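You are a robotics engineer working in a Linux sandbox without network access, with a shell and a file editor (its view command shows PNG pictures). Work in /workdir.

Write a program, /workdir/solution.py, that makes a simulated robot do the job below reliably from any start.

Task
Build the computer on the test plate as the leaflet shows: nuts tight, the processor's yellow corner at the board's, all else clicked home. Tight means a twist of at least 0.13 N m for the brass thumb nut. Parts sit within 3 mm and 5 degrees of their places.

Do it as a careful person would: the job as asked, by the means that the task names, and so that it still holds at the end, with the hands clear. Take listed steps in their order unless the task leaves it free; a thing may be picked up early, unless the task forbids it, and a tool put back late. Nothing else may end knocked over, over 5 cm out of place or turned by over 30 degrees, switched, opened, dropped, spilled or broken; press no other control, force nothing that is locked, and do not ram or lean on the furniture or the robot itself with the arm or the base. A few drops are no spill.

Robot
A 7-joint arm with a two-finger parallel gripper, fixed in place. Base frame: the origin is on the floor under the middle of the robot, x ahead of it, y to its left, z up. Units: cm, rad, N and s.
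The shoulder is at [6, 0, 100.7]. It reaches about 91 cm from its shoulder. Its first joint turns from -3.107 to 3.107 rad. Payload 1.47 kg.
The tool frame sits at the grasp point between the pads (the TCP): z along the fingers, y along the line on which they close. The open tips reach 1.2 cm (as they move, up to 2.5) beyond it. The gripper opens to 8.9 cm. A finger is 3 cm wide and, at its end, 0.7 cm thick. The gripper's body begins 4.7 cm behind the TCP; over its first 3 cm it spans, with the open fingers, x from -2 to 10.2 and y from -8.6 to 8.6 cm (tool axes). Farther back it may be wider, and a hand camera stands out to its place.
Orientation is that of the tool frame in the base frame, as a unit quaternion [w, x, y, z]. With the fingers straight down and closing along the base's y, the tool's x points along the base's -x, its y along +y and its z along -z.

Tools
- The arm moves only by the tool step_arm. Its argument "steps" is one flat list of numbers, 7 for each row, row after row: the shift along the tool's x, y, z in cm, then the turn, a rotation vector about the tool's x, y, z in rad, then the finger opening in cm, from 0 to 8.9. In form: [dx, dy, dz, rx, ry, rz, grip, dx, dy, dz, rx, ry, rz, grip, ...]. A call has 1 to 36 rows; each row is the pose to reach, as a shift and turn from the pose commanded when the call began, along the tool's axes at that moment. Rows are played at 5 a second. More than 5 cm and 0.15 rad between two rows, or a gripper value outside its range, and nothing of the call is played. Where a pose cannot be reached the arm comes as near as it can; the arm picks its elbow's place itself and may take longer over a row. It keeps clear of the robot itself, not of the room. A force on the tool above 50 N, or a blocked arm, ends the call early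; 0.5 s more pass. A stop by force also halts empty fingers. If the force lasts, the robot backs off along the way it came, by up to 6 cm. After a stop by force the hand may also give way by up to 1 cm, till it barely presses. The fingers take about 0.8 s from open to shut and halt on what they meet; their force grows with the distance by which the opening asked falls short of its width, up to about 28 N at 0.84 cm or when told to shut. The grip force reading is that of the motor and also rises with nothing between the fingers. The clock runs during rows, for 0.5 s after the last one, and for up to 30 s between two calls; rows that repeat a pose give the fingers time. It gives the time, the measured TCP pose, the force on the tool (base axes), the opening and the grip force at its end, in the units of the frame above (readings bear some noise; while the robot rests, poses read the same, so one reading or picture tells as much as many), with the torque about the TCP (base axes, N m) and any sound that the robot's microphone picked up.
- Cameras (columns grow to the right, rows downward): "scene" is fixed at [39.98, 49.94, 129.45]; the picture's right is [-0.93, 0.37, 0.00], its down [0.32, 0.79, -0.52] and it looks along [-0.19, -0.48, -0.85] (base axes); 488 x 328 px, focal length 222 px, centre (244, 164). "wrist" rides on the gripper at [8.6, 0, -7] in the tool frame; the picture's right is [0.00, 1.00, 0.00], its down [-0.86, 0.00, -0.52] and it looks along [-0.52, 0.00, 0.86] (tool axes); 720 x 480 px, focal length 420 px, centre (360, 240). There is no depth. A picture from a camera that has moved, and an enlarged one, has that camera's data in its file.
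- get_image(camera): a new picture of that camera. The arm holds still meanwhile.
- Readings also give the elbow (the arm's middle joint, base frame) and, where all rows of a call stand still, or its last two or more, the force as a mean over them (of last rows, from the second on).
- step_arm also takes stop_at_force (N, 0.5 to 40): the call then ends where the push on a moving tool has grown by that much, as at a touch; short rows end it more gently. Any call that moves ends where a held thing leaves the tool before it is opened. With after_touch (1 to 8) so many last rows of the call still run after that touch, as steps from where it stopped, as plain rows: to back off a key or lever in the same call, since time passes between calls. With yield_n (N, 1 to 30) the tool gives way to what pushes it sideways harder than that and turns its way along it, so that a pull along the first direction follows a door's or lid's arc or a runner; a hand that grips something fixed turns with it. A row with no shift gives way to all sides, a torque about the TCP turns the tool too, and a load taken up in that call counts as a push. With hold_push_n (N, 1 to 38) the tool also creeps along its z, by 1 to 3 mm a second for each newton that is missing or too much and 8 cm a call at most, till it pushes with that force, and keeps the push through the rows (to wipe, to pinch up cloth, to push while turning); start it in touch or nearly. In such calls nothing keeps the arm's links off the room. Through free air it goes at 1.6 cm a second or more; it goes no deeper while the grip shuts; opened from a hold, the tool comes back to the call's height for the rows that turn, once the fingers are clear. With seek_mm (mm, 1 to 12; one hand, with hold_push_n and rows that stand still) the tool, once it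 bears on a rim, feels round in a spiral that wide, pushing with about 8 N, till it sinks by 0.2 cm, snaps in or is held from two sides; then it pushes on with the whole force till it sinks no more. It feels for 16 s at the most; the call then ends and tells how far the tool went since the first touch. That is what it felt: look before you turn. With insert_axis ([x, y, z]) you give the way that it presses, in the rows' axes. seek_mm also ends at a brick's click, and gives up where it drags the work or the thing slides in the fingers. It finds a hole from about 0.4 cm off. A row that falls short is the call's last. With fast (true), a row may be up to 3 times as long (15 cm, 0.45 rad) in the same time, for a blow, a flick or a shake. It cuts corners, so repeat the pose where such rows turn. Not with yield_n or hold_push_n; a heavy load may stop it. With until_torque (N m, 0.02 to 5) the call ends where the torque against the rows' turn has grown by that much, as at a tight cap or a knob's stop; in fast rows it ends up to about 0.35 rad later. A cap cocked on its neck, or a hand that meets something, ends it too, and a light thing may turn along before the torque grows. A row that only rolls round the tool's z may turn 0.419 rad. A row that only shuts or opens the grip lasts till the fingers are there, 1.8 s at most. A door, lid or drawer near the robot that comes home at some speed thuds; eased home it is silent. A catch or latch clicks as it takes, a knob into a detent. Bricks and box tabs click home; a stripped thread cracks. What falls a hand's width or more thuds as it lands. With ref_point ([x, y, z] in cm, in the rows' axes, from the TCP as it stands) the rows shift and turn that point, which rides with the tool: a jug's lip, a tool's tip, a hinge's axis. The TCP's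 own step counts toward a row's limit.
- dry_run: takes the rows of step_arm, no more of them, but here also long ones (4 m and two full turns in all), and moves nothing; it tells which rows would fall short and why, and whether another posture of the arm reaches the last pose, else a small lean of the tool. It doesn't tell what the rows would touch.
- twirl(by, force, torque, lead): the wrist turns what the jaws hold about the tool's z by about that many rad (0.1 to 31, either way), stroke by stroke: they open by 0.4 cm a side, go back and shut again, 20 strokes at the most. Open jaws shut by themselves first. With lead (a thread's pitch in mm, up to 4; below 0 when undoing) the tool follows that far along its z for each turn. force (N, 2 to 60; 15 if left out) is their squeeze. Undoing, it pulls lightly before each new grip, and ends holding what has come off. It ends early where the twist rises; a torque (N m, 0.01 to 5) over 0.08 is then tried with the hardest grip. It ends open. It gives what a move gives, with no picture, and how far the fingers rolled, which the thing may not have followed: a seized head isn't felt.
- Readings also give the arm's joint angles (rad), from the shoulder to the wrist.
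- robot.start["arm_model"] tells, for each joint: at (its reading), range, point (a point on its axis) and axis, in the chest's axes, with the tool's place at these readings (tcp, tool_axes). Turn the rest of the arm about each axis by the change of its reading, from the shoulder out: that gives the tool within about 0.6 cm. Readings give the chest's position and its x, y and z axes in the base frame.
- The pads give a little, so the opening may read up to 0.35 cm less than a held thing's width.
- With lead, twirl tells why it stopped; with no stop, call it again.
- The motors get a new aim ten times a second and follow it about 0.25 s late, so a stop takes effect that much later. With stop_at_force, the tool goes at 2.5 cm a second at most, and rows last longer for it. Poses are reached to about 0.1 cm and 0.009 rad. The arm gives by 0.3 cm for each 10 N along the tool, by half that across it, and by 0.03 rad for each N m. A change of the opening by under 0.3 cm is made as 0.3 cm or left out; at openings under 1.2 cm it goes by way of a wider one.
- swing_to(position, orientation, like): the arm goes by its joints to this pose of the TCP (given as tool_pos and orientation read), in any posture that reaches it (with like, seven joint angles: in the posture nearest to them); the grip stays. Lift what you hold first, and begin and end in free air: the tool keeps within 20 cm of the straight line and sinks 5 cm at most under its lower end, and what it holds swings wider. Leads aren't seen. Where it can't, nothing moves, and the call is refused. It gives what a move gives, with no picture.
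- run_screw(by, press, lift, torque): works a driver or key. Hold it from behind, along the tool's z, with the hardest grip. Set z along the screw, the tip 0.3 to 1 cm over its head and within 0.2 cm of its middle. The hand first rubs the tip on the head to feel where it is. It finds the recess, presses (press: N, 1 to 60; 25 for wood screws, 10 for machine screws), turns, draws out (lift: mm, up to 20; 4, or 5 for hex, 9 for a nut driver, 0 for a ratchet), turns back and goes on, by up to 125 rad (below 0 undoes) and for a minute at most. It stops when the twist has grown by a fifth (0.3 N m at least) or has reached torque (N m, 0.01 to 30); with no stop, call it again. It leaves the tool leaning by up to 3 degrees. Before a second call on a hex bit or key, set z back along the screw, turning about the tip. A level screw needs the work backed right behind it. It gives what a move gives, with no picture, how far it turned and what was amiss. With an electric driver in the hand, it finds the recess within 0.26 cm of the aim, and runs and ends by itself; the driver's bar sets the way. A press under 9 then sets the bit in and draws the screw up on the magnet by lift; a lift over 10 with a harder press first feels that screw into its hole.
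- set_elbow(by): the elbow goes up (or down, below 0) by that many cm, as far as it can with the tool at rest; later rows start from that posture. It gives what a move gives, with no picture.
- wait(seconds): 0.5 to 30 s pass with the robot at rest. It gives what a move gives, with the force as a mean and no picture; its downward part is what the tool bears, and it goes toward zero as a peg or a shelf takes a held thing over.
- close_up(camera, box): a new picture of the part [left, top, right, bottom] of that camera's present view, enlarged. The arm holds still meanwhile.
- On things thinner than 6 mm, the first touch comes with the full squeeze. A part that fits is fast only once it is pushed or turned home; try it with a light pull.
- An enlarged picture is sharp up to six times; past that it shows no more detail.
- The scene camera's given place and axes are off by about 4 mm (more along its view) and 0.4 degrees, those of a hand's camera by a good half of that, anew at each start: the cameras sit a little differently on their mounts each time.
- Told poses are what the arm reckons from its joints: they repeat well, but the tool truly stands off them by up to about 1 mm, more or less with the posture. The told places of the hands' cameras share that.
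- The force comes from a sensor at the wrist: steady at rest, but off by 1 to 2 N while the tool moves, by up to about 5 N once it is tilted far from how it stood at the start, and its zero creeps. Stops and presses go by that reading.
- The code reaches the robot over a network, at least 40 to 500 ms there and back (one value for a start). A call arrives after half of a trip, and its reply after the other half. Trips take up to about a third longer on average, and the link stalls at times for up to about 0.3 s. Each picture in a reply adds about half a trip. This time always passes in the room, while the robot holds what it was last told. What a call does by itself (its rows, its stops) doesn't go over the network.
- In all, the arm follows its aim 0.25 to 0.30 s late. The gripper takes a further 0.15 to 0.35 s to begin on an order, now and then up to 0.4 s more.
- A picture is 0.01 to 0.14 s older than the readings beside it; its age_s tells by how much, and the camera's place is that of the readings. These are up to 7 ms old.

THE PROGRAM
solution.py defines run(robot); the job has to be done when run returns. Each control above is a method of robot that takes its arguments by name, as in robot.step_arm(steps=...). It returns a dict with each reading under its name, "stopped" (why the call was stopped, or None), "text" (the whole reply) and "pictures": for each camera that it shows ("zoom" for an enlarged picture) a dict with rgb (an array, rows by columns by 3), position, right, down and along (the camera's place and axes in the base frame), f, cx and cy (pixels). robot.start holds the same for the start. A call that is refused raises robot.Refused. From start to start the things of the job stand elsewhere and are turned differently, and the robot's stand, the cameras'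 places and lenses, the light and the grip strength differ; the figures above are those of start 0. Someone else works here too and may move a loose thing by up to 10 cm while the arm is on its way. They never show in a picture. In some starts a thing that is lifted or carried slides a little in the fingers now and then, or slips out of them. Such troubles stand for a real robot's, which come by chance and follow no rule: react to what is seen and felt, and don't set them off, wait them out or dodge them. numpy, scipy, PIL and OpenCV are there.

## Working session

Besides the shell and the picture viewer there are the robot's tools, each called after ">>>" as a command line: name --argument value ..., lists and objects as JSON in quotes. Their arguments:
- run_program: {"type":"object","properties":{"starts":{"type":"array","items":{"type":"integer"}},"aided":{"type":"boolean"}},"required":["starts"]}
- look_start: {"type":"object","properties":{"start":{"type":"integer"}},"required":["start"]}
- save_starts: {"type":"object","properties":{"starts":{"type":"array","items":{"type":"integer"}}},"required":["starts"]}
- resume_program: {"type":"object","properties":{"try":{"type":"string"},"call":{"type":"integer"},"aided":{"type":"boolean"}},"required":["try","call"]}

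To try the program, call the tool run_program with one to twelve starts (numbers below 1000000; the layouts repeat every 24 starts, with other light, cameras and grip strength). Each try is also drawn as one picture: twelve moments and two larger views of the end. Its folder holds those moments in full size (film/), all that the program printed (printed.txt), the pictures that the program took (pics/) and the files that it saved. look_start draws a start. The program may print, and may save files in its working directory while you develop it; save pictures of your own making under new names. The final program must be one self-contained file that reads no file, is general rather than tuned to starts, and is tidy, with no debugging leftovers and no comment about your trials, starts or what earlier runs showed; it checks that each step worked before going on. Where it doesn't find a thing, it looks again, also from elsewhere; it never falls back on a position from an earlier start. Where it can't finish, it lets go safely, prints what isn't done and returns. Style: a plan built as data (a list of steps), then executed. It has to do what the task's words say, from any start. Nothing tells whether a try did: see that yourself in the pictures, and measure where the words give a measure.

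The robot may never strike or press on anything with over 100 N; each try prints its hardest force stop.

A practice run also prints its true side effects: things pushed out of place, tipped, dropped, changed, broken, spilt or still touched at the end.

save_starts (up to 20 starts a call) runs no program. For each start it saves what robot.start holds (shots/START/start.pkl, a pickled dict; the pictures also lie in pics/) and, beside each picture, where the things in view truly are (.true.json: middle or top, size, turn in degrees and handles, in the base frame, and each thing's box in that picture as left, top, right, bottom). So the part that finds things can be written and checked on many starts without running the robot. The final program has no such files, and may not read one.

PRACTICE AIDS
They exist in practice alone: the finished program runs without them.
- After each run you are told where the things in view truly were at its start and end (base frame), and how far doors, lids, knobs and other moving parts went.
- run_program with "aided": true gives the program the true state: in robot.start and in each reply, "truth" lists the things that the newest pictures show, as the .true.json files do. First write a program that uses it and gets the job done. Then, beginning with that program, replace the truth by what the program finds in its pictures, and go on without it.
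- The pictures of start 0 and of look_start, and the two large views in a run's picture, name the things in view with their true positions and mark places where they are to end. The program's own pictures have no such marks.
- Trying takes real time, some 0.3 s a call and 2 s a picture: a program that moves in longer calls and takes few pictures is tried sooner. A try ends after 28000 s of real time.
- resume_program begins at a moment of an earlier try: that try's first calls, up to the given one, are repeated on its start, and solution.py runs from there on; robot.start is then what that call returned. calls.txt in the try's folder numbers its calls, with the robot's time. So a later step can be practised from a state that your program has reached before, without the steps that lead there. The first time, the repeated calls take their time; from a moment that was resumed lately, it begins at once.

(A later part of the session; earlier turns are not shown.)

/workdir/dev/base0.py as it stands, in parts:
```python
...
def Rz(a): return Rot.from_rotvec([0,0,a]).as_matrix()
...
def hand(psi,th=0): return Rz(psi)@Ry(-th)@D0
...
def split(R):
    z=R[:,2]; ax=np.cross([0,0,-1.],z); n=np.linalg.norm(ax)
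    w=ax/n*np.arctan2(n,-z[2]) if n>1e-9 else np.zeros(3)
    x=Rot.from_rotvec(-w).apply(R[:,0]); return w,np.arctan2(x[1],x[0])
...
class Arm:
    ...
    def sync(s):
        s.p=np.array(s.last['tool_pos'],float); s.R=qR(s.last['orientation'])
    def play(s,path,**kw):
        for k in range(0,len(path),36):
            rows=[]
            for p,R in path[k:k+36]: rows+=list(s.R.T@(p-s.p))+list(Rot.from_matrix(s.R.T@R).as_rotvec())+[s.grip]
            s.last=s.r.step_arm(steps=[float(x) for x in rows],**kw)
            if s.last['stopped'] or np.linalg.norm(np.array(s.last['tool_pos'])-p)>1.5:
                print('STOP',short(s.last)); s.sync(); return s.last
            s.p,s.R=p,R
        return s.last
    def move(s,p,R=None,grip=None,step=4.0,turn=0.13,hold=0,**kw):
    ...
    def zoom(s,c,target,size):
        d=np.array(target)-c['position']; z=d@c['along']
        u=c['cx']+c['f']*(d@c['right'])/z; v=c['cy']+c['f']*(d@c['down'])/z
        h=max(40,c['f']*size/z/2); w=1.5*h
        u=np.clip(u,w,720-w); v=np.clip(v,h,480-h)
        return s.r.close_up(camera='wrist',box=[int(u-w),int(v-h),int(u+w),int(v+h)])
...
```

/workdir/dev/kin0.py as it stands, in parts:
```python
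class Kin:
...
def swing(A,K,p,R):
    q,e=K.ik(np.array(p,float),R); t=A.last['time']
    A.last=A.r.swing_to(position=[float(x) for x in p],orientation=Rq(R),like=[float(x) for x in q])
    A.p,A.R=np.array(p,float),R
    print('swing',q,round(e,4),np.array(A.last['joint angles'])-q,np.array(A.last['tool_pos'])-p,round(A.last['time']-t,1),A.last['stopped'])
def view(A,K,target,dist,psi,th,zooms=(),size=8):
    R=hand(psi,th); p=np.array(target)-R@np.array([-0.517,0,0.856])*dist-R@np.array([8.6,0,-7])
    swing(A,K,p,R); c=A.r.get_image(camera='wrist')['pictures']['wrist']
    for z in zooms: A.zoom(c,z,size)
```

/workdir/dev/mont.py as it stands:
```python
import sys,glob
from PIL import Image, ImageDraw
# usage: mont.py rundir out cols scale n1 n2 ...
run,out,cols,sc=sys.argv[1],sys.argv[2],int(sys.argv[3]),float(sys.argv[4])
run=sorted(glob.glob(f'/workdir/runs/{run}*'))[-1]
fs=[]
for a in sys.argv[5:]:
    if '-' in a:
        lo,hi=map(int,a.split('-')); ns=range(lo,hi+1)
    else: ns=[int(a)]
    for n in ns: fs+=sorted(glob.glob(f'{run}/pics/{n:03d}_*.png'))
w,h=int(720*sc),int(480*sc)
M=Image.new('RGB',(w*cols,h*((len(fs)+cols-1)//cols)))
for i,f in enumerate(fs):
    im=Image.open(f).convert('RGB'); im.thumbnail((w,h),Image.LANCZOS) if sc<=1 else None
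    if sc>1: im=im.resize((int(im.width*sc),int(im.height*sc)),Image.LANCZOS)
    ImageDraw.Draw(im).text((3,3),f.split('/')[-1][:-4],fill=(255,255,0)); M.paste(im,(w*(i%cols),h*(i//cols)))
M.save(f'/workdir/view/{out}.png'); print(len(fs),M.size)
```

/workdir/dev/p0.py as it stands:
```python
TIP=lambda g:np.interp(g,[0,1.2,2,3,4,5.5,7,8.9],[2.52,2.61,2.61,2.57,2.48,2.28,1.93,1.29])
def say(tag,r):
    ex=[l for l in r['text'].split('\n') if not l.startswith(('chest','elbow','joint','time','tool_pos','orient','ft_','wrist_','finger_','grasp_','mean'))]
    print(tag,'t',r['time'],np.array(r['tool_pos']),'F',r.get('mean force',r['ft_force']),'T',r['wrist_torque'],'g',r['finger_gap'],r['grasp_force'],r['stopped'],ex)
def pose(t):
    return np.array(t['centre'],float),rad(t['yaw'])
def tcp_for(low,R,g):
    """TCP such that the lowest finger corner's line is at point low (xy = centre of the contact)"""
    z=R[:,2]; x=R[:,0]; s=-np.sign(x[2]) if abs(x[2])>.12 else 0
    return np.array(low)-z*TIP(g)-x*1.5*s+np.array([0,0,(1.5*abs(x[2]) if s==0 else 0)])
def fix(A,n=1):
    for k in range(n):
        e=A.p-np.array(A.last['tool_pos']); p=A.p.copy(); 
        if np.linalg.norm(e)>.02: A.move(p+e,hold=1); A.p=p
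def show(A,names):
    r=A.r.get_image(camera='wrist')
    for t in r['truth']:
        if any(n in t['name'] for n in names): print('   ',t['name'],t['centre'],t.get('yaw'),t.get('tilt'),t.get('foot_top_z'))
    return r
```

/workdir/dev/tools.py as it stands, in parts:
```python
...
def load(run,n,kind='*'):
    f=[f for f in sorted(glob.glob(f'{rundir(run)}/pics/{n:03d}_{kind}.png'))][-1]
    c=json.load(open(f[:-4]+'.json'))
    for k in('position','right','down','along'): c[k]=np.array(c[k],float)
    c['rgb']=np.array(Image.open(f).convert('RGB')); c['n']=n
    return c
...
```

>>> run_program --starts '[10]' --aided true

```text
start 10: the program ran to its end; ended at 32 s after 27 calls; force stops 0; side effects: none; picture: runs/009_start10/film.png
truly, at the start (base frame, cm): test plate middle [51.3, 30.0, 75.5], turned -89.0 degrees; motherboard middle [56.0, 57.6, 78.1], turned -94.0 degrees; processor middle [53.8, -3.9, 76.0], turned -95.0 degrees; brass thumb nut middle [36.3, 35.9, 75.0], turned -144.0 degrees; brass thumb nut middle [33.5, 32.0, 75.0], turned -98.0 degrees; brass thumb nut middle [35.5, 20.1, 75.0], turned -39.0 degrees; brass thumb nut middle [46.9, 11.2, 75.0], turned 87.0 degrees; coin cell middle [59.7, -4.4, 76.0], turned -95.0 degrees; heat sink middle [36.5, 8.9, 75.5], turned 70.0 degrees; processor fan middle [35.6, -7.7, 74.7], turned -21.0 degrees; red memory module middle [54.0, 7.2, 76.4], turned -95.0 degrees; red memory module middle [58.0, 6.8, 76.4], turned -95.0 degrees; yellow power module middle [45.2, -1.4, 74.6], turned 29.0 degrees; purple licence dongle middle [65.4, -4.9, 76.9], turned -95.0 degrees; blue graphics card middle [66.0, 6.1, 77.7], turned 175.0 degrees; relay middle [37.1, -19.9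, 75.1], turned -87.0 degrees
truly, at the end (base frame, cm): test plate middle [51.3, 30.0, 75.5], turned -89.0 degrees; motherboard middle [51.3, 30.0, 77.6], turned -89.0 degrees; processor middle [53.8, -3.9, 76.0], turned -95.0 degrees; brass thumb nut middle [36.3, 35.9, 75.0], turned -144.0 degrees; brass thumb nut middle [33.5, 32.0, 75.0], turned -98.0 degrees; brass thumb nut middle [35.5, 20.1, 75.0], turned -39.0 degrees; heat sink middle [36.5, 8.9, 75.5], turned 70.0 degrees; processor fan middle [35.6, -7.7, 74.7], turned -21.0 degrees; red memory module middle [54.0, 7.2, 76.4], turned -95.0 degrees; red memory module middle [58.0, 6.8, 76.4], turned -95.0 degrees; yellow power module middle [45.2, -1.4, 74.6], turned 29.0 degrees; blue graphics card middle [66.0, 6.1, 77.7], turned 175.0 degrees; board rest middle [56.0, 57.6, 75.2], turned -94.0 degrees; leaflet middle [84.7, 34.6, 87.3], turned -97.0 degrees
014  0.656 -0.023] 0.0002 [-0.02   0.002  0.019 -0.003  0.002  0.002 -0.003] [-0.02   0.04   0.001] 3.5 None
    test plate [51.3, 30.0, 75.5] -89.0 0 [74.0, 77.0]
    motherboard [56.0, 57.6, 78.1] -94.0 0 [76.5, 79.7]
62.14669318617005
swing [ 0.857  0.981  0.068  0.934  0.072  1.057 -0.641] 0.0 [-0.009  0.01   0.021 -0.018 -0.023  0.011  0.011] [ 0.011  0.087 -0.039] 2.3 None
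down t 11.1 [50.52 58.88 79.54] F [0.0, 0.2, 0.1] T [-0.01, 0.01, -0.02] g 5.0 0.1 None []
grip t 13.5 [50.52 58.89 79.51] F [0.17, -0.15, 0.14] T [0.05, 0.07, 0.0] g 3.18 27.4 None []
lift t 15.5 [50.49 58.92 81.5 ] F [-0.02, -0.26, -2.98] T [0.13, 0.23, -0.01] g 3.18 27.4 None []
    motherboard [55.9, 57.6, 80.1] -94.0 0 [78.4, 81.7]
lift t 18.0 [50.5  55.95 86.55] F [-0.13, -0.35, -3.03] T [0.13, 0.24, -0.02] g 3.18 27.6 None []
    motherboard [55.9, 54.6, 85.1] -94.0 0 [83.5, 86.7]
over t 21.8 [45.69 30.84 85.1 ] F [-0.07, -0.46, -3.11] T [0.06, 0.22, -0.02] g 3.18 28.3 None []
    motherboard [51.3, 30.0, 83.7] -89.0 0 [82.0, 85.3]
over t 23.6 [45.71 30.83 80.62] F [0.09, -0.2, -3.31] T [0.07, 0.23, -0.02] g 3.18 28.1 None []
    motherboard [51.3, 30.0, 79.2] -89.0 0 [77.5, 80.9]
    motherboard [51.3, 30.0, 79.2] -89.0 0 [77.5, 80.9]
STOP time: 26.2 | tool_pos: [45.72, 30.84, 79.89] | orientation: [-0.075, 0.695, 0.711, 0.072] | ft_force: [0.8, -0.4, -3.0] | wrist_torque: [0.08, 0.19, 0.08] | finger_gap: 3.18 | grasp_force: 28.4 | joint angles: [0.482, 0.312, 0.138, 2.217, 0.272, 0.515, -1.215] | stopped in row 5: the force on the tool changed by as much as was asked; the commanded pose now lies on the row's line, as far along as the tool got
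down t 26.2 [45.72 30.84 79.89] F [0.8, -0.4, -3.0] T [0.08, 0.19, 0.08] g 3.18 28.4 stopped in row 5: the force on the tool changed by as much as was asked; the commanded pose now lies on the row's line, as far along as the tool got ["stopped in row 5: the force on the tool changed by as much as was asked; the commanded pose now lies on the row's line, as far along as the tool got"]
    test plate [51.3, 30.0, 75.5] -89.0 0 [74.0, 77.0]
    motherboard [51.3, 30.0, 78.4] -89.0 0 [76.8, 80.1]
open t 28.1 [45.74 30.86 79.93] F [0.24, -0.25, -0.55] T [0.08, 0.02, -0.01] g 4.97 0.1 None []
    test plate [51.3, 30.0, 75.5] -89.0 0 [74.0, 77.0]
    motherboard [51.3, 30.0, 77.6] -89.0 0 [76.0, 79.2]
swing [ 0.802  0.375  0.056  2.013  0.012 -0.046 -0.04 ] 0.0 [-0.003 -0.     0.    -0.001 -0.021  0.002  0.019] [0.019 0.037 0.039] 2.2 None
```

```bash
cd /workdir; python3 dev/mont.py 009 a 3 .66 1-40; cat runs/009*/calls.txt | cut -c1-150 | tail -5
```

```text
13 (1425, 1580)
23 29.1 s step_arm
24 29.2 s get_image
25 31.3 s swing_to
26 31.4 s get_image
27 31.5 s get_image
```

View /workdir/view/a.png

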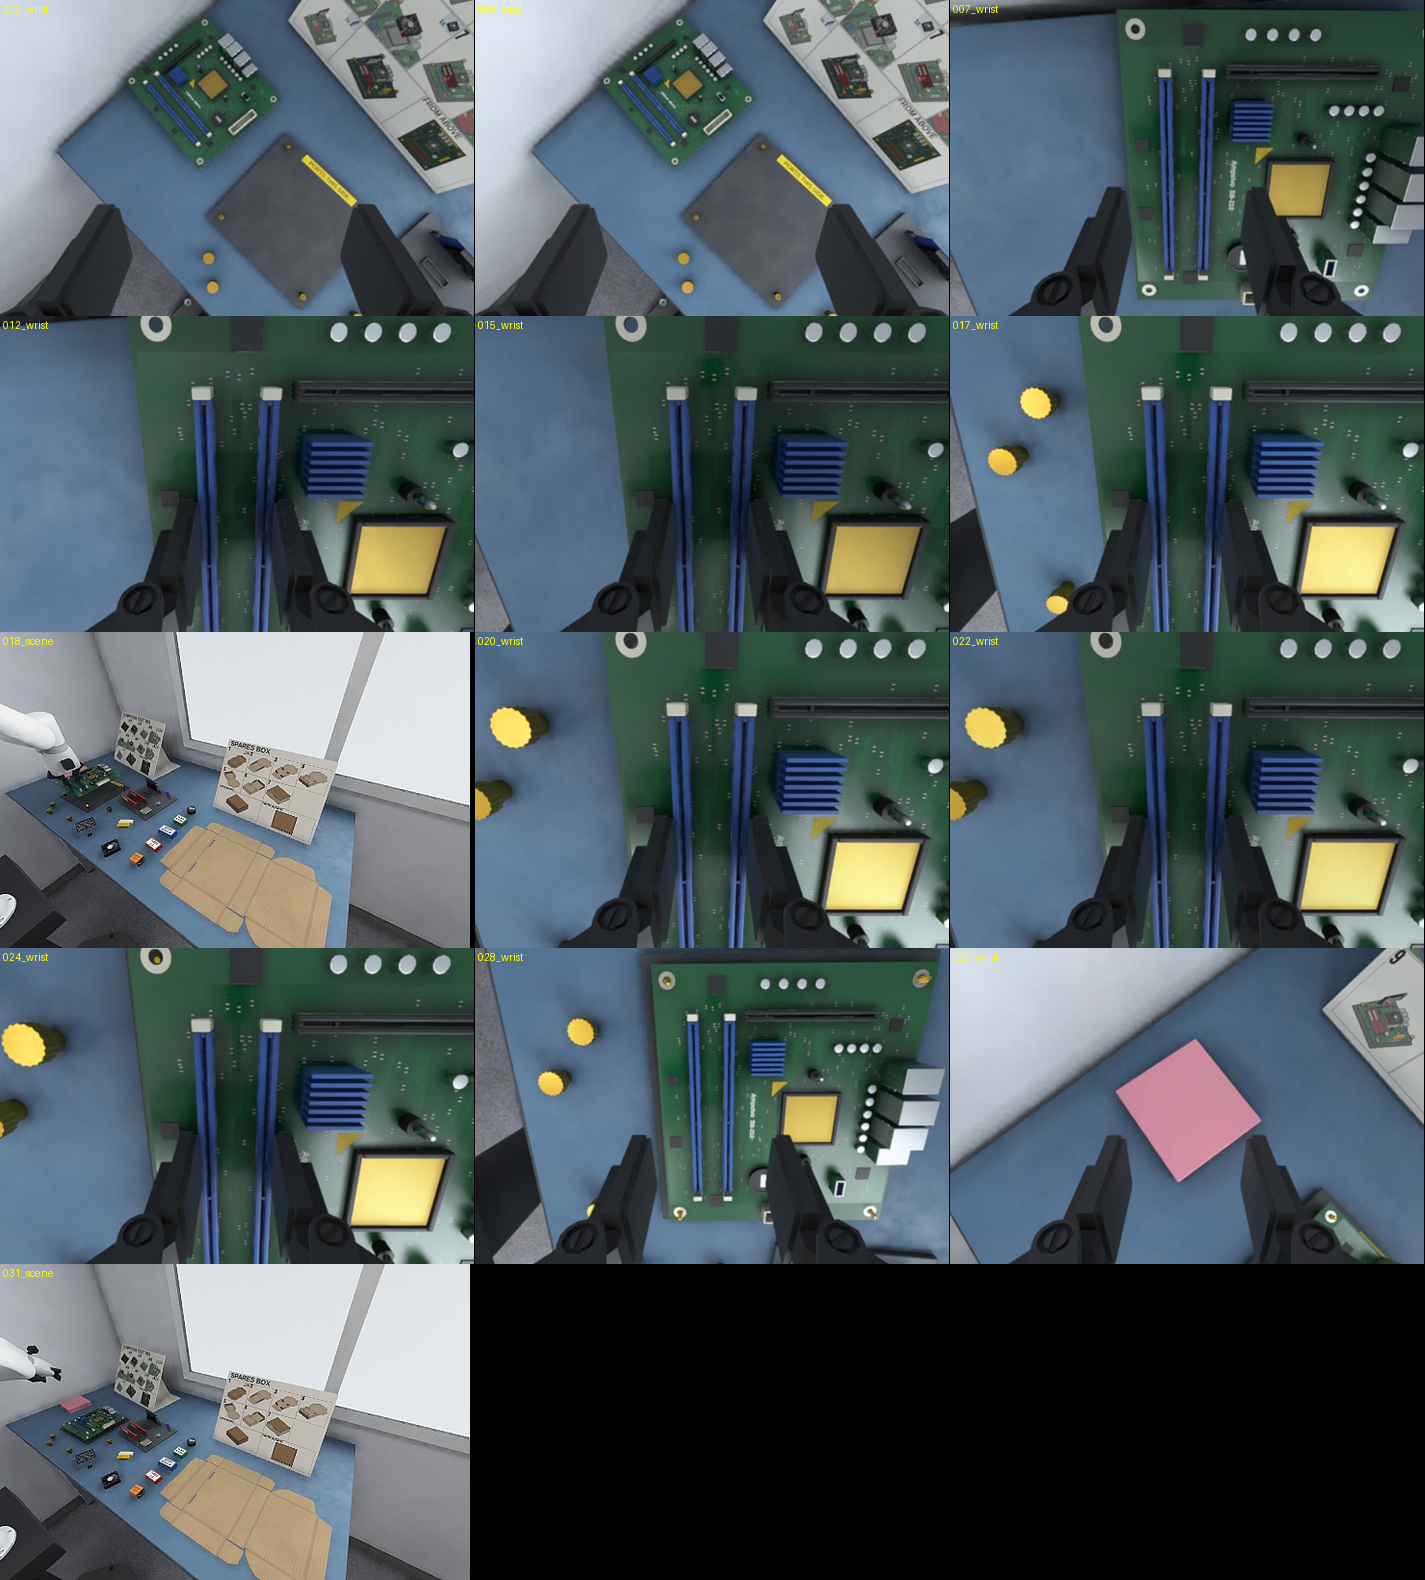

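```bash
cd /workdir; cat >> dev/p0.py <<'E'
def say(tag,r):
    ex=[l for l in r['text'].split('\n') if not l.startswith(('chest','elbow','joint','time','tool_pos','orient','ft_','wrist_','finger_','grasp_','mean'))]
    print(tag,'t',r['time'],np.array(r['tool_pos']),'F',r.get('mean force',r['ft_force']),'T',r['wrist_torque'],'g',r['finger_gap'],r['grasp_force'],[e[:200] for e in ex])
E
sed -i "s/print('STOP',short(s.last)); //" dev/base0.py
sed -i "s/^    print('swing'.*$//" dev/kin0.py
cat > dev/p2.py <<'E'
def run(robot):
    A=Arm(robot); K=Kin(pickle.load(open('/workdir/shots/10/start.pkl','rb')))
    P=np.array([51.3,30.0,76.16]); Rp=Rz(rad(-89.2))
    for nut,(sx,sy) in zip([(36.3,35.9),(33.5,32.0)],[(-1,-1),(1,-1)]):
        R=hand(rad(60)); T=np.array([*nut,75.1+2.6]); A.grip=3.4; A.move(A.p,hold=2)
        swing(A,K,T+[0,0,5],R); show(A,[]); A.move(T,step=1.5,hold=1); fix(A)
        say('grip',A.move(A.p,grip=0,hold=3)); say('lift',A.move(A.p+[0,0,7],hold=2))
        s=P+Rp@[9.5*sx,8.5*sy,0]; T=np.array([s[0],s[1],77.0+3.7]); R=hand(rad(0))
        A.move(T+[0,0,1],R,hold=2); fix(A); r=show(A,['nut']); A.zoom(r['pictures']['wrist'],s+[0,0,1.5],5)
        say('down',A.move(T-[0,0,1.5],step=.2,stop_at_force=3)); r=show(A,['nut']); A.zoom(r['pictures']['wrist'],s+[0,0,1.5],5)
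        for k in range(3):
            A.last=robot.twirl(by=12,lead=0.7,torque=.2); say('twirl',A.last); r=show(A,['nut']); A.zoom(r['pictures']['wrist'],s+[0,0,1.5],5)
            print(A.last['joint angles'])
        A.sync(); A.move(A.p+[0,0,6],grip=3.4)
E
cat dev/base0.py dev/kin0.py dev/p0.py dev/p2.py > solution.py
```

```text
(no output)
```

>>> resume_program --try "009_start10" --call 25 --aided true

```text
start 10: the program ran to its end; ended at 230 s after 48 calls; force stops 0; side effects: none; picture: runs/010_start10/film.png
truly, at the start (base frame, cm): test plate middle [51.3, 30.0, 75.5], turned -89.0 degrees; motherboard middle [56.0, 57.6, 78.1], turned -94.0 degrees; processor middle [53.8, -3.9, 76.0], turned -95.0 degrees; brass thumb nut middle [36.3, 35.9, 75.0], turned -144.0 degrees; brass thumb nut middle [33.5, 32.0, 75.0], turned -98.0 degrees; brass thumb nut middle [35.5, 20.1, 75.0], turned -39.0 degrees; brass thumb nut middle [46.9, 11.2, 75.0], turned 87.0 degrees; coin cell middle [59.7, -4.4, 76.0], turned -95.0 degrees; heat sink middle [36.5, 8.9, 75.5], turned 70.0 degrees; processor fan middle [35.6, -7.7, 74.7], turned -21.0 degrees; red memory module middle [54.0, 7.2, 76.4], turned -95.0 degrees; red memory module middle [58.0, 6.8, 76.4], turned -95.0 degrees; yellow power module middle [45.2, -1.4, 74.6], turned 29.0 degrees; purple licence dongle middle [65.4, -4.9, 76.9], turned -95.0 degrees; blue graphics card middle [66.0, 6.1, 77.7], turned 175.0 degrees; relay middle [37.1, -19.9, 75.1], turned -87.0 degrees
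truly, at the end (base frame, cm): test plate middle [51.3, 30.0, 75.5], turned -89.0 degrees; motherboard middle [51.3, 30.0, 77.6], turned -89.0 degrees; processor middle [53.8, -3.9, 76.0], turned -95.0 degrees; brass thumb nut middle [33.8, 23.4, 74.9], turned 74.0 degrees; brass thumb nut middle [35.5, 20.1, 75.0], turned -39.0 degrees; brass thumb nut middle [46.9, 11.2, 75.0], turned 87.0 degrees; heat sink middle [36.5, 8.9, 75.5], turned 70.0 degrees; processor fan middle [35.6, -7.7, 74.7], turned -21.0 degrees; red memory module middle [54.0, 7.2, 76.4], turned -95.0 degrees; red memory module middle [58.0, 6.8, 76.4], turned -95.0 degrees; yellow power module middle [45.2, -1.4, 74.6], turned 29.0 degrees; blue graphics card middle [66.0, 6.1, 77.7], turned 175.0 degrees; parts holder middle [59.9, 3.4, 75.3], turned -95.0 degrees; board rest middle [56.0, 57.6, 75.2], turned -94.0 degrees; fuse pack middle [43.8, -19.7, 74.9], turned -94.0 degrees; relay middle [37.1, -19.9, 75.1], turned -87.0 degrees
thumb nut [42.6, 39.3, 77.3] -101.0 0 [76.2, 78.3]
    brass thumb nut [33.5, 32.0, 75.0] -98.0 0 [74.0, 76.1]
    brass thumb nut [35.5, 20.1, 75.0] -39.0 0 [74.0, 76.1]
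[1.108, 0.456, -0.312, 1.955, 0.213, 0.761, 2.14]
grip t 196.4 [33.4  32.01 77.68] F [0.13, -0.02, 0.19] T [0.02, 0.03, 0.0] g 1.85 28.3 []
lift t 197.8 [33.44 32.   84.66] F [-0.24, -0.43, 0.09] T [0.05, 0.04, -0.01] g 1.85 28.0 []
    brass thumb nut [42.6, 39.3, 77.3] -101.0 0 [76.2, 78.3]
    brass thumb nut [42.9, 20.4, 79.1] -159.0 0 [78.0, 80.1]
    brass thumb nut [35.5, 20.1, 75.0] -39.0 0 [74.0, 76.1]
    brass thumb nut [46.9, 11.2, 75.0] 87.0 0 [74.0, 76.1]
down t 203.8 [42.93 20.38 80.7 ] F [-0.1, 0.0, 0.3] T [0.0, 0.01, 0.0] g 1.85 27.5 ["stopped in row 7: the force on the tool changed by as much as was asked; the commanded pose now lies on the row's line, as far along as the tool got"]
    brass thumb nut [42.6, 39.3, 77.3] -101.0 0 [76.2, 78.3]
    brass thumb nut [43.0, 20.4, 78.1] -159.0 0 [77.0, 79.1]
    brass thumb nut [35.5, 20.1, 75.0] -39.0 0 [74.0, 76.1]
    brass thumb nut [46.9, 11.2, 75.0] 87.0 0 [74.0, 76.1]
twirl t 223.6 [43.07 20.34 80.31] F [-0.05, -0.03, 0.1] T [0.02, -0.03, 0.0] g 0.0 23.2 ['fingers rolled: 2.269', 'strokes: 2', 'stopped: the grip shut on nothing']
    brass thumb nut [42.6, 39.3, 77.3] -101.0 0 [76.2, 78.3]
    brass thumb nut [33.8, 23.4, 74.9] 74.0 90 [73.6, 76.2]
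    brass thumb nut [35.5, 20.1, 75.0] -39.0 0 [74.0, 76.1]
    brass thumb nut [46.9, 11.2, 75.0] 87.0 0 [74.0, 76.1]
[0.534, 0.133, -0.03, 2.416, 0.0, 0.593, -0.37]
twirl t 225.9 [43.07 20.34 80.31] F [-0.08, -0.02, 0.1] T [0.02, -0.01, 0.0] g 0.0 22.6 ['fingers rolled: 0.0', 'strokes: 0', 'stopped: the jaws are shut, and hold nothing']
    brass thumb nut [42.6, 39.3, 77.3] -101.0 0 [76.2, 78.3]
    brass thumb nut [33.8, 23.4, 74.9] 74.0 90 [73.6, 76.2]
    brass thumb nut [35.5, 20.1, 75.0] -39.0 0 [74.0, 76.1]
    brass thumb nut [46.9, 11.2, 75.0] 87.0 0 [74.0, 76.1]
[0.534, 0.133, -0.03, 2.416, 0.0, 0.593, -0.37]
twirl t 228.2 [43.07 20.34 80.31] F [-0.13, -0.01, 0.09] T [0.02, 0.0, -0.01] g 0.0 22.2 ['fingers rolled: 0.0', 'strokes: 0', 'stopped: the jaws are shut, and hold nothing']
    brass thumb nut [42.6, 39.3, 77.3] -101.0 0 [76.2, 78.3]
    brass thumb nut [33.8, 23.4, 74.9] 74.0 90 [73.6, 76.2]
    brass thumb nut [35.5, 20.1, 75.0] -39.0 0 [74.0, 76.1]
    brass thumb nut [46.9, 11.2, 75.0] 87.0 0 [74.0, 76.1]
[0.534, 0.133, -0.03, 2.416, 0.0, 0.593, -0.37]
```

```bash
cd /workdir; cut -c1-330 runs/010*/printed.txt | grep -v "35.5, 20.1\|46.9, 11.2\|33.5, 32.0" | head -24; ls runs/010*/pics | grep png | tr '\n' ' '; python3 dev/mont.py 010 a 4 .5 1-80
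```

```text
grip t 39.2 [36.29 35.88 77.75] F [0.01, -0.14, 0.04] T [0.03, -0.01, 0.0] g 1.85 27.8 []
lift t 40.6 [36.27 35.87 84.74] F [-0.15, -0.41, 0.24] T [0.03, 0.03, 0.0] g 1.85 28.1 []
    brass thumb nut [42.6, 39.4, 79.0] 156.0 0 [78.0, 80.1]
down t 46.6 [42.64 39.36 80.73] F [0.0, -0.7, 0.1] T [0.05, 0.0, 0.0] g 1.85 27.8 ["stopped in row 7: the force on the tool changed by as much as was asked; the commanded pose now lies on the row's line, as far along as the tool got"]
    brass thumb nut [42.6, 39.4, 78.0] 156.0 0 [77.0, 79.1]
twirl t 95.8 [42.58 39.21 80.67] F [0.08, -0.11, 0.33] T [0.01, 0.02, 0.0] g 2.8 0.0 ['fingers rolled: 12.008', 'strokes: 6']
    brass thumb nut [42.6, 39.3, 77.6] -168.0 0 [76.5, 78.6]
[0.716, 0.433, 0.112, 1.963, -0.07, 0.745, 0.311]
twirl t 137.3 [42.6  39.21 80.65] F [0.03, 0.15, 0.16] T [0.05, 0.03, -0.01] g 2.8 0.1 ['fingers rolled: 12.008', 'strokes: 5']
    brass thumb nut [42.6, 39.3, 77.4] -135.0 0 [76.4, 78.5]
[1.234, 0.478, -0.449, 1.948, 0.293, 0.782, 2.648]
twirl t 186.0 [42.62 39.23 80.5 ] F [0.06, 0.0, 0.24] T [-0.02, 0.0, 0.0] g 2.8 0.1 ['fingers rolled: 12.008', 'strokes: 5']
    brass thumb nut [42.6, 39.3, 77.3] -101.0 0 [76.2, 78.3]
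[1.108, 0.456, -0.312, 1.955, 0.213, 0.761, 2.14]
grip t 196.4 [33.4  32.01 77.68] F [0.13, -0.02, 0.19] T [0.02, 0.03, 0.0] g 1.85 28.3 []
lift t 197.8 [33.44 32.   84.66] F [-0.24, -0.43, 0.09] T [0.05, 0.04, -0.01] g 1.85 28.0 []
    brass thumb nut [42.6, 39.3, 77.3] -101.0 0 [76.2, 78.3]
    brass thumb nut [42.9, 20.4, 79.1] -159.0 0 [78.0, 80.1]
down t 203.8 [42.93 20.38 80.7 ] F [-0.1, 0.0, 0.3] T [0.0, 0.01, 0.0] g 1.85 27.5 ["stopped in row 7: the force on the tool changed by as much as was asked; the commanded pose now lies on the row's line, as far along as the tool got"]
    brass thumb nut [42.6, 39.3, 77.3] -101.0 0 [76.2, 78.3]
    brass thumb nut [43.0, 20.4, 78.1] -159.0 0 [77.0, 79.1]
twirl t 223.6 [43.07 20.34 80.31] F [-0.05, -0.03, 0.1] T [0.02, -0.03, 0.0] g 0.0 23.2 ['fingers rolled: 2.269', 'strokes: 2', 'stopped: the grip shut on nothing']
    brass thumb nut [42.6, 39.3, 77.3] -101.0 0 [76.2, 78.3]
    brass thumb nut [33.8, 23.4, 74.9] 74.0 90 [73.6, 76.2]
035_wrist.png 043_wrist.png 044_zoom.png 047_wrist.png 048_zoom.png 051_wrist.png 052_zoom.png 055_wrist.png 056_zoom.png 059_wrist.png 060_zoom.png 064_wrist.png 072_wrist.png 073_zoom.png 075_wrist.png 076_zoom.png 079_wrist.png 080_zoom.png 082_wrist.png 083_zoom.png 085_wrist.png 086_zoom.png 18 (1440, 1200)
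```

View /workdir/view/a.png

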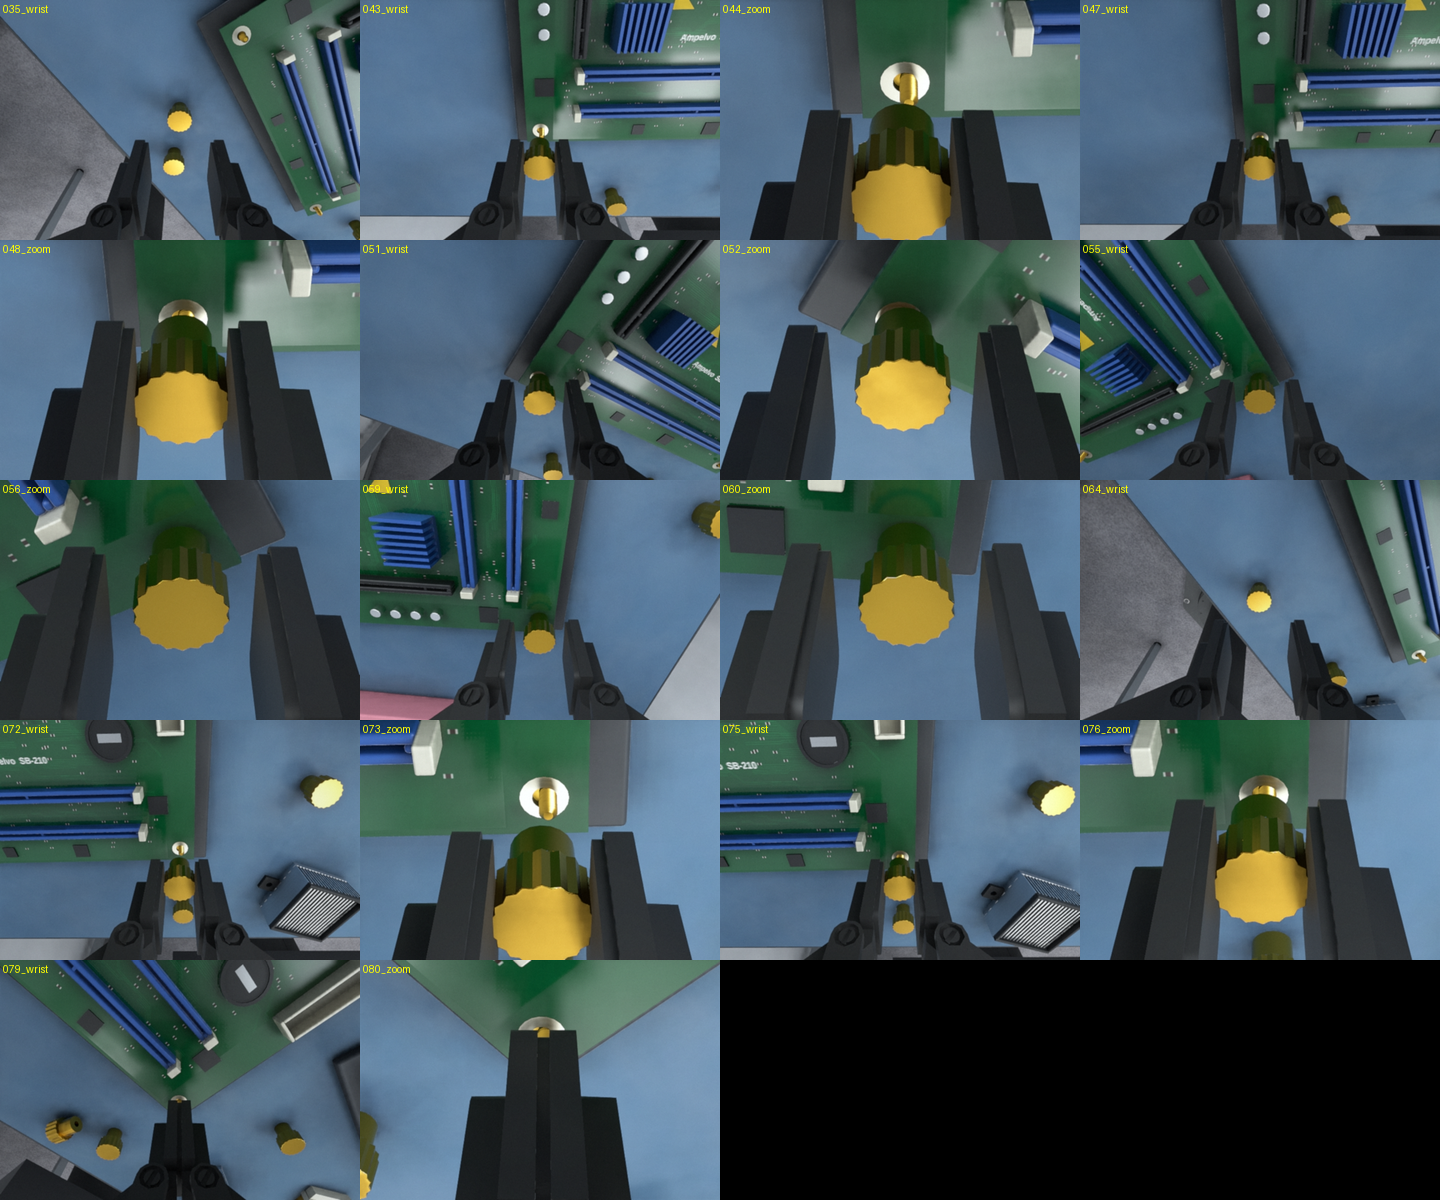

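```bash
cd /workdir; cat runs/010*/calls.txt | sed -n 22,80p | tr '\n' ';'
```

```text
22 28.1 s step_arm;23 29.1 s step_arm;24 29.2 s get_image;25 31.3 s swing_to;26 32.9 s step_arm;27 34.5 s swing_to;28 34.6 s get_image;29 36.2 s step_arm;30 37.2 s step_arm;31 39.2 s step_arm;32 40.6 s step_arm;33 43.4 s step_arm;34 44.4 s step_arm;35 44.5 s get_image;36 44.6 s close_up;37 46.6 s step_arm;38 46.6 s get_image;39 46.7 s close_up;40 95.8 s twirl;41 95.9 s get_image;42 96.0 s close_up;43 137.3 s twirl;44 137.4 s get_image;45 137.5 s close_up;46 186.0 s twirl;47 186.1 s get_image;48 186.2 s close_up;49 187.2 s step_arm;50 188.4 s step_arm;51 191.8 s swing_to;52 191.9 s get_image;53 193.6 s step_arm;54 194.6 s step_arm;55 196.4 s step_arm;56 197.8 s step_arm;57 200.6 s step_arm;58 201.6 s step_arm;59 201.7 s get_image;60 201.8 s close_up;61 203.8 s step_arm;62 203.9 s get_image;63 204.0 s close_up;64 223.6 s twirl;65 223.7 s get_image;66 223.8 s close_up;67 225.9 s twirl;68 226.0 s get_image;69 226.1 s close_up;70 228.2 s twirl;71 228.3 s get_image;72 228.4 s close_up;73 230.0 s step_arm;
```

```bash
cd /workdir; cat >> dev/p0.py <<'E'
def still(A,n=3,**kw):
    A.last=A.r.step_arm(steps=[0,0,0,0,0,0,A.grip]*n,**kw); 
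    if kw: A.sync()
    return A.last
def one(A,name,near=None):
    r=A.r.get_image(camera='wrist'); L=[t for t in r['truth'] if name in t['name']]
    if not L: print('   no',name); return
    t=min(L,key=lambda t:np.linalg.norm(np.array(t['centre'])-(A.p if near is None else near)))
    print('   ',t['name'],t['centre'],t.get('yaw'),t.get('tilt'),t.get('foot_top_z')); return t
E
cat > dev/p2.py <<'E'
def run(robot):
    A=Arm(robot); K=Kin(pickle.load(open('/workdir/shots/10/start.pkl','rb'))); A.grip=0
    T=A.p.copy()
    for off in [(0,0),(-.15,-.25),(-.4,.1),(-.15,.05)]:
        A.move(T+[*off,0],hold=1); A.move(T+[*off,-1.6],step=.2,stop_at_force=2); print(off,A.last['tool_pos'])
        say('seek',still(A,3,hold_push_n=6,seek_mm=4)); one(A,'nut')
        if off[1]!=.05: A.move(A.p+[0,0,1],step=.3); one(A,'nut')
    for k in range(3):
        A.last=robot.twirl(by=25,lead=0.7,torque=.2); say('twirl',A.last); one(A,'nut')
        if 'stopped' in A.last['text']: break
    A.sync(); A.grip=0; still(A,4)
    for k in range(8):
        A.move(A.p,A.R@Rz(.04),hold=3); say('t',A.last)
    one(A,'nut')
E
cat dev/base0.py dev/kin0.py dev/p0.py dev/p2.py > solution.py
```

```text
(no output)
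```

>>> resume_program --try "010_start10" --call 58 --aided true

```text
start 10: the program ran to its end; ended at 419 s after 38 calls; force stops 0; side effects: mb nut1 is still touched; picture: runs/011_start10/film.png
truly, at the start (base frame, cm): test plate middle [51.3, 30.0, 75.5], turned -89.0 degrees; motherboard middle [56.0, 57.6, 78.1], turned -94.0 degrees; processor middle [53.8, -3.9, 76.0], turned -95.0 degrees; brass thumb nut middle [36.3, 35.9, 75.0], turned -144.0 degrees; brass thumb nut middle [33.5, 32.0, 75.0], turned -98.0 degrees; brass thumb nut middle [35.5, 20.1, 75.0], turned -39.0 degrees; brass thumb nut middle [46.9, 11.2, 75.0], turned 87.0 degrees; coin cell middle [59.7, -4.4, 76.0], turned -95.0 degrees; heat sink middle [36.5, 8.9, 75.5], turned 70.0 degrees; processor fan middle [35.6, -7.7, 74.7], turned -21.0 degrees; red memory module middle [54.0, 7.2, 76.4], turned -95.0 degrees; red memory module middle [58.0, 6.8, 76.4], turned -95.0 degrees; yellow power module middle [45.2, -1.4, 74.6], turned 29.0 degrees; purple licence dongle middle [65.4, -4.9, 76.9], turned -95.0 degrees; blue graphics card middle [66.0, 6.1, 77.7], turned 175.0 degrees; relay middle [37.1, -19.9, 75.1], turned -87.0 degrees
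truly, at the end (base frame, cm): test plate middle [51.2, 29.9, 75.5], turned -89.0 degrees; motherboard middle [51.2, 30.0, 77.6], turned -89.0 degrees; processor middle [53.8, -3.9, 76.0], turned -95.0 degrees; brass thumb nut middle [42.9, 20.2, 77.2], turned 160.0 degrees; brass thumb nut middle [35.5, 20.1, 75.0], turned -39.0 degrees; brass thumb nut middle [46.9, 11.2, 75.0], turned 87.0 degrees; heat sink middle [36.5, 8.9, 75.5], turned 70.0 degrees; processor fan middle [35.6, -7.7, 74.7], turned -21.0 degrees; red memory module middle [54.0, 7.2, 76.4], turned -95.0 degrees; red memory module middle [58.0, 6.8, 76.4], turned -95.0 degrees; yellow power module middle [45.2, -1.4, 74.6], turned 29.0 degrees; blue graphics card middle [66.0, 6.1, 77.7], turned 175.0 degrees; parts holder middle [59.9, 3.4, 75.3], turned -95.0 degrees; board rest middle [56.0, 57.6, 75.2], turned -94.0 degrees; fuse pack middle [43.8, -19.7, 74.9], turned -94.0 degrees; relay middle [37.1, -19.9, 75.1], turned -87.0 degrees
 -0.01] g 1.78 28.0 ['the tool went since the first touch: [0.18, -0.01, -0.38]', 'stopped in row 3: it sank and bears again, or is held from two sides; the commanded pose is now the measured one']
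    brass thumb nut [43.1, 20.2, 77.7] -163.0 0 [76.6, 78.7]
    brass thumb nut [43.1, 20.2, 78.7] -163.0 0 [77.6, 79.7]
(-0.4, 0.1) [42.54, 20.52, 80.69]
seek t 236.1 [42.08 20.66 79.89] F [-0.64, -0.67, 5.1] T [0.06, 0.01, -0.01] g 1.78 27.6 ['the tool went since the first touch: [-0.46, 0.1, -0.79]', 'stopped in row 3: it sank and bears again, or is held from two sides; the commanded pose is now the measured one']
    brass thumb nut [42.2, 20.7, 77.3] -163.0 0 [76.2, 78.3]
    brass thumb nut [42.2, 20.7, 78.2] -163.0 0 [77.2, 79.3]
(-0.15, 0.05) [42.78, 20.39, 80.7]
seek t 249.7 [42.87 20.17 80.29] F [-0.01, -0.28, 5.56] T [-0.03, 0.01, 0.01] g 1.78 27.5 ['the tool went since the first touch: [0.09, -0.22, -0.38]', 'stopped in row 3: it sank and bears again, or is held from two sides; the commanded pose is now the measured one']
    brass thumb nut [43.0, 20.2, 77.7] -164.0 0 [76.6, 78.7]
twirl t 311.7 [42.94 20.23 80.02] F [-0.17, -0.21, 0.32] T [0.04, -0.02, -0.01] g 2.8 0.0 ['fingers rolled: 17.977', 'strokes: 7']
    brass thumb nut [43.0, 20.2, 77.5] -116.0 0 [76.4, 78.5]
twirl t 371.8 [42.88 20.16 79.84] F [-0.09, -0.11, 0.43] T [0.02, -0.01, 0.0] g 2.8 0.0 ['fingers rolled: 15.533', 'strokes: 6']
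    brass thumb nut [42.9, 20.2, 77.3] 74.0 0 [76.2, 78.3]
twirl t 405.8 [42.95 20.25 79.82] F [-0.25, -0.16, 0.69] T [0.03, -0.03, 0.0] g 2.8 0.0 ['fingers rolled: 4.503', 'strokes: 4', 'stopped: the twist at the wrist rose to the torque asked for']
    brass thumb nut [42.9, 20.2, 77.2] 162.0 0 [76.2, 78.3]
t t 409.1 [42.96 20.25 79.82] F [0.34, -0.31, 0.57] T [-0.01, 0.0, 0.07] g 1.85 28.1 []
t t 410.5 [42.96 20.25 79.82] F [-0.03, -0.9, 0.74] T [0.02, 0.04, 0.19] g 1.85 27.5 []
t t 411.9 [42.96 20.26 79.81] F [0.17, -0.64, 0.6] T [0.11, -0.01, 0.18] g 1.85 27.6 []
t t 413.3 [42.97 20.25 79.81] F [0.25, -0.6, 0.49] T [0.16, 0.03, 0.13] g 1.85 27.7 []
t t 414.7 [42.98 20.25 79.81] F [0.13, -0.54, 0.54] T [0.03, 0.01, 0.04] g 1.85 28.3 []
t t 416.1 [42.98 20.26 79.81] F [-0.07, -0.3, 0.58] T [0.13, 0.01, 0.06] g 1.85 27.7 []
t t 417.5 [42.98 20.25 79.81] F [-0.09, -0.34, 0.6] T [0.01, -0.05, 0.1] g 1.85 28.0 []
t t 418.9 [42.98 20.25 79.81] F [-0.25, -0.46, 0.53] T [0.12, 0.0, 0.1] g 1.85 27.9 []
    brass thumb nut [42.9, 20.2, 77.2] 160.0 0 [76.2, 78.3]
```

```bash
cd /workdir; tail -3 runs/011*/calls.txt; cat > dev/p3.py <<'E'
B=np.array([51.25,29.95,76.16]); YB=rad(-89.3)
def put(A,K,name,src,ys,zlow,width,cross,dst,zd,push=20,yd=YB,gap=1.0,high=0):
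    """src xy, part yaw ys, tip height zlow; cross: azimuth of tool x in the part frame; dst board xy; zd = rise of the part from pick to seat"""
    print('==',name)
    R=hand(ys+cross); T=np.array([*src,zlow+TIP(width)]); A.grip=width+gap; still(A,2)
    swing(A,K,T+[0,0,8],R); A.move(T+[0,0,.6],step=2,hold=1); fix(A); say('down',A.move(T,step=.3,stop_at_force=4,hold=1))
    say('grip',A.move(A.p,grip=0,hold=3)); say('lift',A.move(A.p+[0,0,2],step=.5,hold=2)); A.move(A.p+[0,0,6])
    s=B+Rz(YB)@[*dst,0]; T=np.array([s[0],s[1],T[2]+zd]); R=hand(yd+cross)
    A.move(T+[0,0,7],R,hold=1); A.move(T+[0,0,1.5+high],hold=1); fix(A); t=one(A,name); print(s)
    c=A.r.get_image(camera='wrist')['pictures']['wrist']; A.zoom(c,s+[0,0,1],7)
    say('touch',A.move(T-[0,0,.3],step=.25,stop_at_force=3)); print('    above seat',A.p[2]-T[2]); one(A,name)
    if push:
        say('push',still(A,8,hold_push_n=push,seek_mm=3)); print('    above seat',A.p[2]-T[2]); one(A,name)
    A.move(A.p+[0,0,push*.03],hold=1)
    say('open',A.move(A.p,grip=width+gap,hold=2)); A.move(A.p+[0,0,5],hold=1); t=one(A,name)
    c=A.r.get_image(camera='wrist')['pictures']['wrist']; A.zoom(c,s+[0,0,1],7)
    return t
def press(A,name,t,f):
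    A.grip=0; A.move([*t['centre'][:2],t['foot_top_z'][1]+3.2],hold=3); A.move(A.p-[0,0,1.5],step=.3,stop_at_force=3)
    z=A.p[2]
    say('press',A.move(A.p-[0,0,2],step=.1,stop_at_force=f)); print(A.p[2]-z); A.move(A.p+[0,0,6],step=1); one(A,name)
def run(robot):
    A=Arm(robot); K=Kin(pickle.load(open('/workdir/shots/10/start.pkl','rb')))
    A.move(A.p,grip=3,hold=2); A.move(A.p+[0,0,8])
    H=np.array([59.9,3.4,74.8]); YH=rad(-94.8); h=lambda x,y:(H+Rz(YH)@[x,y,0])[:2]
    t=put(A,K,'processor',h(7.8,-5.5),YH,75.8+.2,3.25,np.pi/2,(.5,2),76.16+.36-75.8,push=0)
    t=put(A,K,'coin',h(7.8,.5),YH,75.8+.14,2.0,np.pi/2,(6,-1.3),76.16+.40-75.8,push=0); press(A,'coin',t,25)
    t=put(A,K,'heat',(36.5,8.9),rad(70),74+1.8,5.6,0,(.5,2),76.16+.8-74,yd=YB+np.pi,high=.5,push=25)
    t=put(A,K,'fan',(35.6,-7.7),rad(-21),74+.5,5,0,(.5,2),t['foot_top_z'][1]-74,yd=YB+np.pi/2,push=25)
    t=put(A,K,'red',h(-3.2,-2.2),YH,74.8+2.0,.6,np.pi,(0,-4.3),76.16+.2-74.8,push=30)
    t=put(A,K,'purple',h(7.8,6.2),YH,74.8+2.8,.9,np.pi,(6.2,4.8),76.16+.2-74.8,push=25)
    t=put(A,K,'blue',h(-3.2,6.2-.42),YH,74.8+4,1.0,np.pi,(-7.2+.42,1.2),76.16+.2-74.8,push=30,yd=YB+np.pi/2)
    view(A,K,B,30,0,.5)
E
cat dev/base0.py dev/kin0.py dev/p0.py dev/p3.py > solution.py
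```

```text
94 417.5 s step_arm
95 418.9 s step_arm
96 419.0 s get_image
```

>>> resume_program --try "011_start10" --call 85 --aided true

```text
start 10: the program crashed; ended at 457 s after 46 calls; force stops 0; side effects: none; picture: runs/012_start10/film.png
truly, at the start (base frame, cm): test plate middle [51.3, 30.0, 75.5], turned -89.0 degrees; motherboard middle [56.0, 57.6, 78.1], turned -94.0 degrees; processor middle [53.8, -3.9, 76.0], turned -95.0 degrees; brass thumb nut middle [36.3, 35.9, 75.0], turned -144.0 degrees; brass thumb nut middle [33.5, 32.0, 75.0], turned -98.0 degrees; brass thumb nut middle [35.5, 20.1, 75.0], turned -39.0 degrees; brass thumb nut middle [46.9, 11.2, 75.0], turned 87.0 degrees; coin cell middle [59.7, -4.4, 76.0], turned -95.0 degrees; heat sink middle [36.5, 8.9, 75.5], turned 70.0 degrees; processor fan middle [35.6, -7.7, 74.7], turned -21.0 degrees; red memory module middle [54.0, 7.2, 76.4], turned -95.0 degrees; red memory module middle [58.0, 6.8, 76.4], turned -95.0 degrees; yellow power module middle [45.2, -1.4, 74.6], turned 29.0 degrees; purple licence dongle middle [65.4, -4.9, 76.9], turned -95.0 degrees; blue graphics card middle [66.0, 6.1, 77.7], turned 175.0 degrees; relay middle [37.1, -19.9, 75.1], turned -87.0 degrees
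truly, at the end (base frame, cm): test plate middle [51.2, 29.9, 75.5], turned -89.0 degrees; motherboard middle [51.2, 30.0, 77.6], turned -89.0 degrees; processor middle [53.9, -3.6, 76.0], turned -95.0 degrees; brass thumb nut middle [42.5, 39.2, 77.3], turned -102.0 degrees; brass thumb nut middle [42.9, 20.2, 77.2], turned 162.0 degrees; brass thumb nut middle [35.5, 20.1, 75.0], turned -39.0 degrees; brass thumb nut middle [46.9, 11.2, 75.0], turned 87.0 degrees; heat sink middle [36.5, 8.9, 75.5], turned 70.0 degrees; processor fan middle [35.6, -7.7, 74.7], turned -21.0 degrees; red memory module middle [54.0, 7.2, 76.4], turned -95.0 degrees; red memory module middle [58.0, 6.8, 76.4], turned -95.0 degrees; yellow power module middle [45.2, -1.4, 74.6], turned 29.0 degrees; blue graphics card middle [66.0, 6.1, 77.7], turned 175.0 degrees; parts holder middle [59.9, 3.4, 75.3], turned -95.0 degrees; board rest middle [56.0, 57.6, 75.2], turned -94.0 degrees; leaflet middle [84.7, 34.6, 87.3], turned -97.0 degrees
== processor
down t 416.7 [53.71 -3.92 78.53] F [-0.2, -0.2, 0.8] T [0.04, -0.03, 0.0] g 4.2 0.0 []
grip t 418.7 [53.77 -3.9  78.67] F [-0.43, -0.24, 3.15] T [0.02, 0.01, -0.01] g 0.0 21.9 []
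lift t 419.6 [53.7  -3.9  79.74] F [-0.2, -0.4, 0.7] T [0.09, -0.01, 0.0] g 0.0 22.5 ['stopped in row 3: the held thing left the tool; the commanded pose is now the measured one']
    processor [53.9, -3.6, 76.0] -95.0 0 [75.8, 76.2]
[53.256 29.474 76.16 ]
touch t 427.9 [53.24 29.47 78.96] F [-0.3, -0.1, 0.6] T [0.04, -0.03, -0.01] g 0.0 22.5 []
    above seat -0.29999999999999716
    processor [53.9, -3.6, 76.0] -95.0 0 [75.8, 76.2]
open t 431.0 [53.24 29.49 79.05] F [0.04, 0.26, 1.12] T [0.07, -0.04, 0.03] g 4.2 0.0 []
    processor [53.9, -3.6, 76.0] -95.0 0 [75.8, 76.2]
== coin
down t 440.9 [59.77 -4.46 78.59] F [-0.1, -0.1, 0.7] T [0.03, -0.02, 0.0] g 3.04 0.1 []
grip t 443.1 [59.76 -4.45 78.54] F [-0.15, -0.34, 1.09] T [0.09, -0.02, 0.0] g 0.0 21.6 []
lift t 444.0 [59.74 -4.44 79.56] F [0.2, 0.0, 0.0] T [0.01, 0.04, -0.01] g 0.0 20.4 ['stopped in row 3: the held thing left the tool; the commanded pose is now the measured one']
   no coin
[50.023 23.935 76.16 ]
touch t 452.6 [50.08 23.95 79.15] F [0.3, -0.3, 0.9] T [0.07, 0.01, 0.0] g 0.0 21.9 ["stopped in row 8: the force on the tool changed by as much as was asked; the commanded pose now lies on the row's line, as far along as the tool got"]
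    above seat -0.1599999999999966
   no coin
open t 455.5 [50.07 23.95 79.15] F [-0.09, -0.46, 0.61] T [0.09, 0.0, 0.0] g 3.01 0.0 []
   no coin
Traceback (most recent call last):
  File "solution.py", line 151, in run
    t=put(A,K,'coin',h(7.8,.5),YH,75.8+.14,2.0,np.pi/2,(6,-1.3),76.16+.40-75.8,push=0); press(A,'coin',t,25)
                                                                                        ~~~~~^^^^^^^^^^^^^^^
  File "solution.py", line 143, in press
    A.grip=0; A.move([*t['centre'][:2],t['foot_top_z'][1]+3.2],hold=3); A.move(A.p-[0,0,1.5],step=.3,stop_at_force=3)
                       ~^^^^^^^^^^
TypeError: 'NoneType' object is not subscriptable
```

```bash
cd /workdir; ls runs/012*/pics runs/012*/film | grep png | tr '\n' ' '
```

```text
00_201s.png 01_213s.png 02_226s.png 03_226s.png 04_238s.png 05_312s.png 06_372s.png 07_406s.png 08_428s.png 09_428s.png 10_453s.png 11_457s.png 122_wrist.png 123_wrist.png 124_zoom.png 127_wrist.png 131_wrist.png 132_wrist.png 133_zoom.png 145_wrist.png 146_wrist.png 147_zoom.png 150_wrist.png 154_wrist.png 155_wrist.png 156_zoom.png 
```

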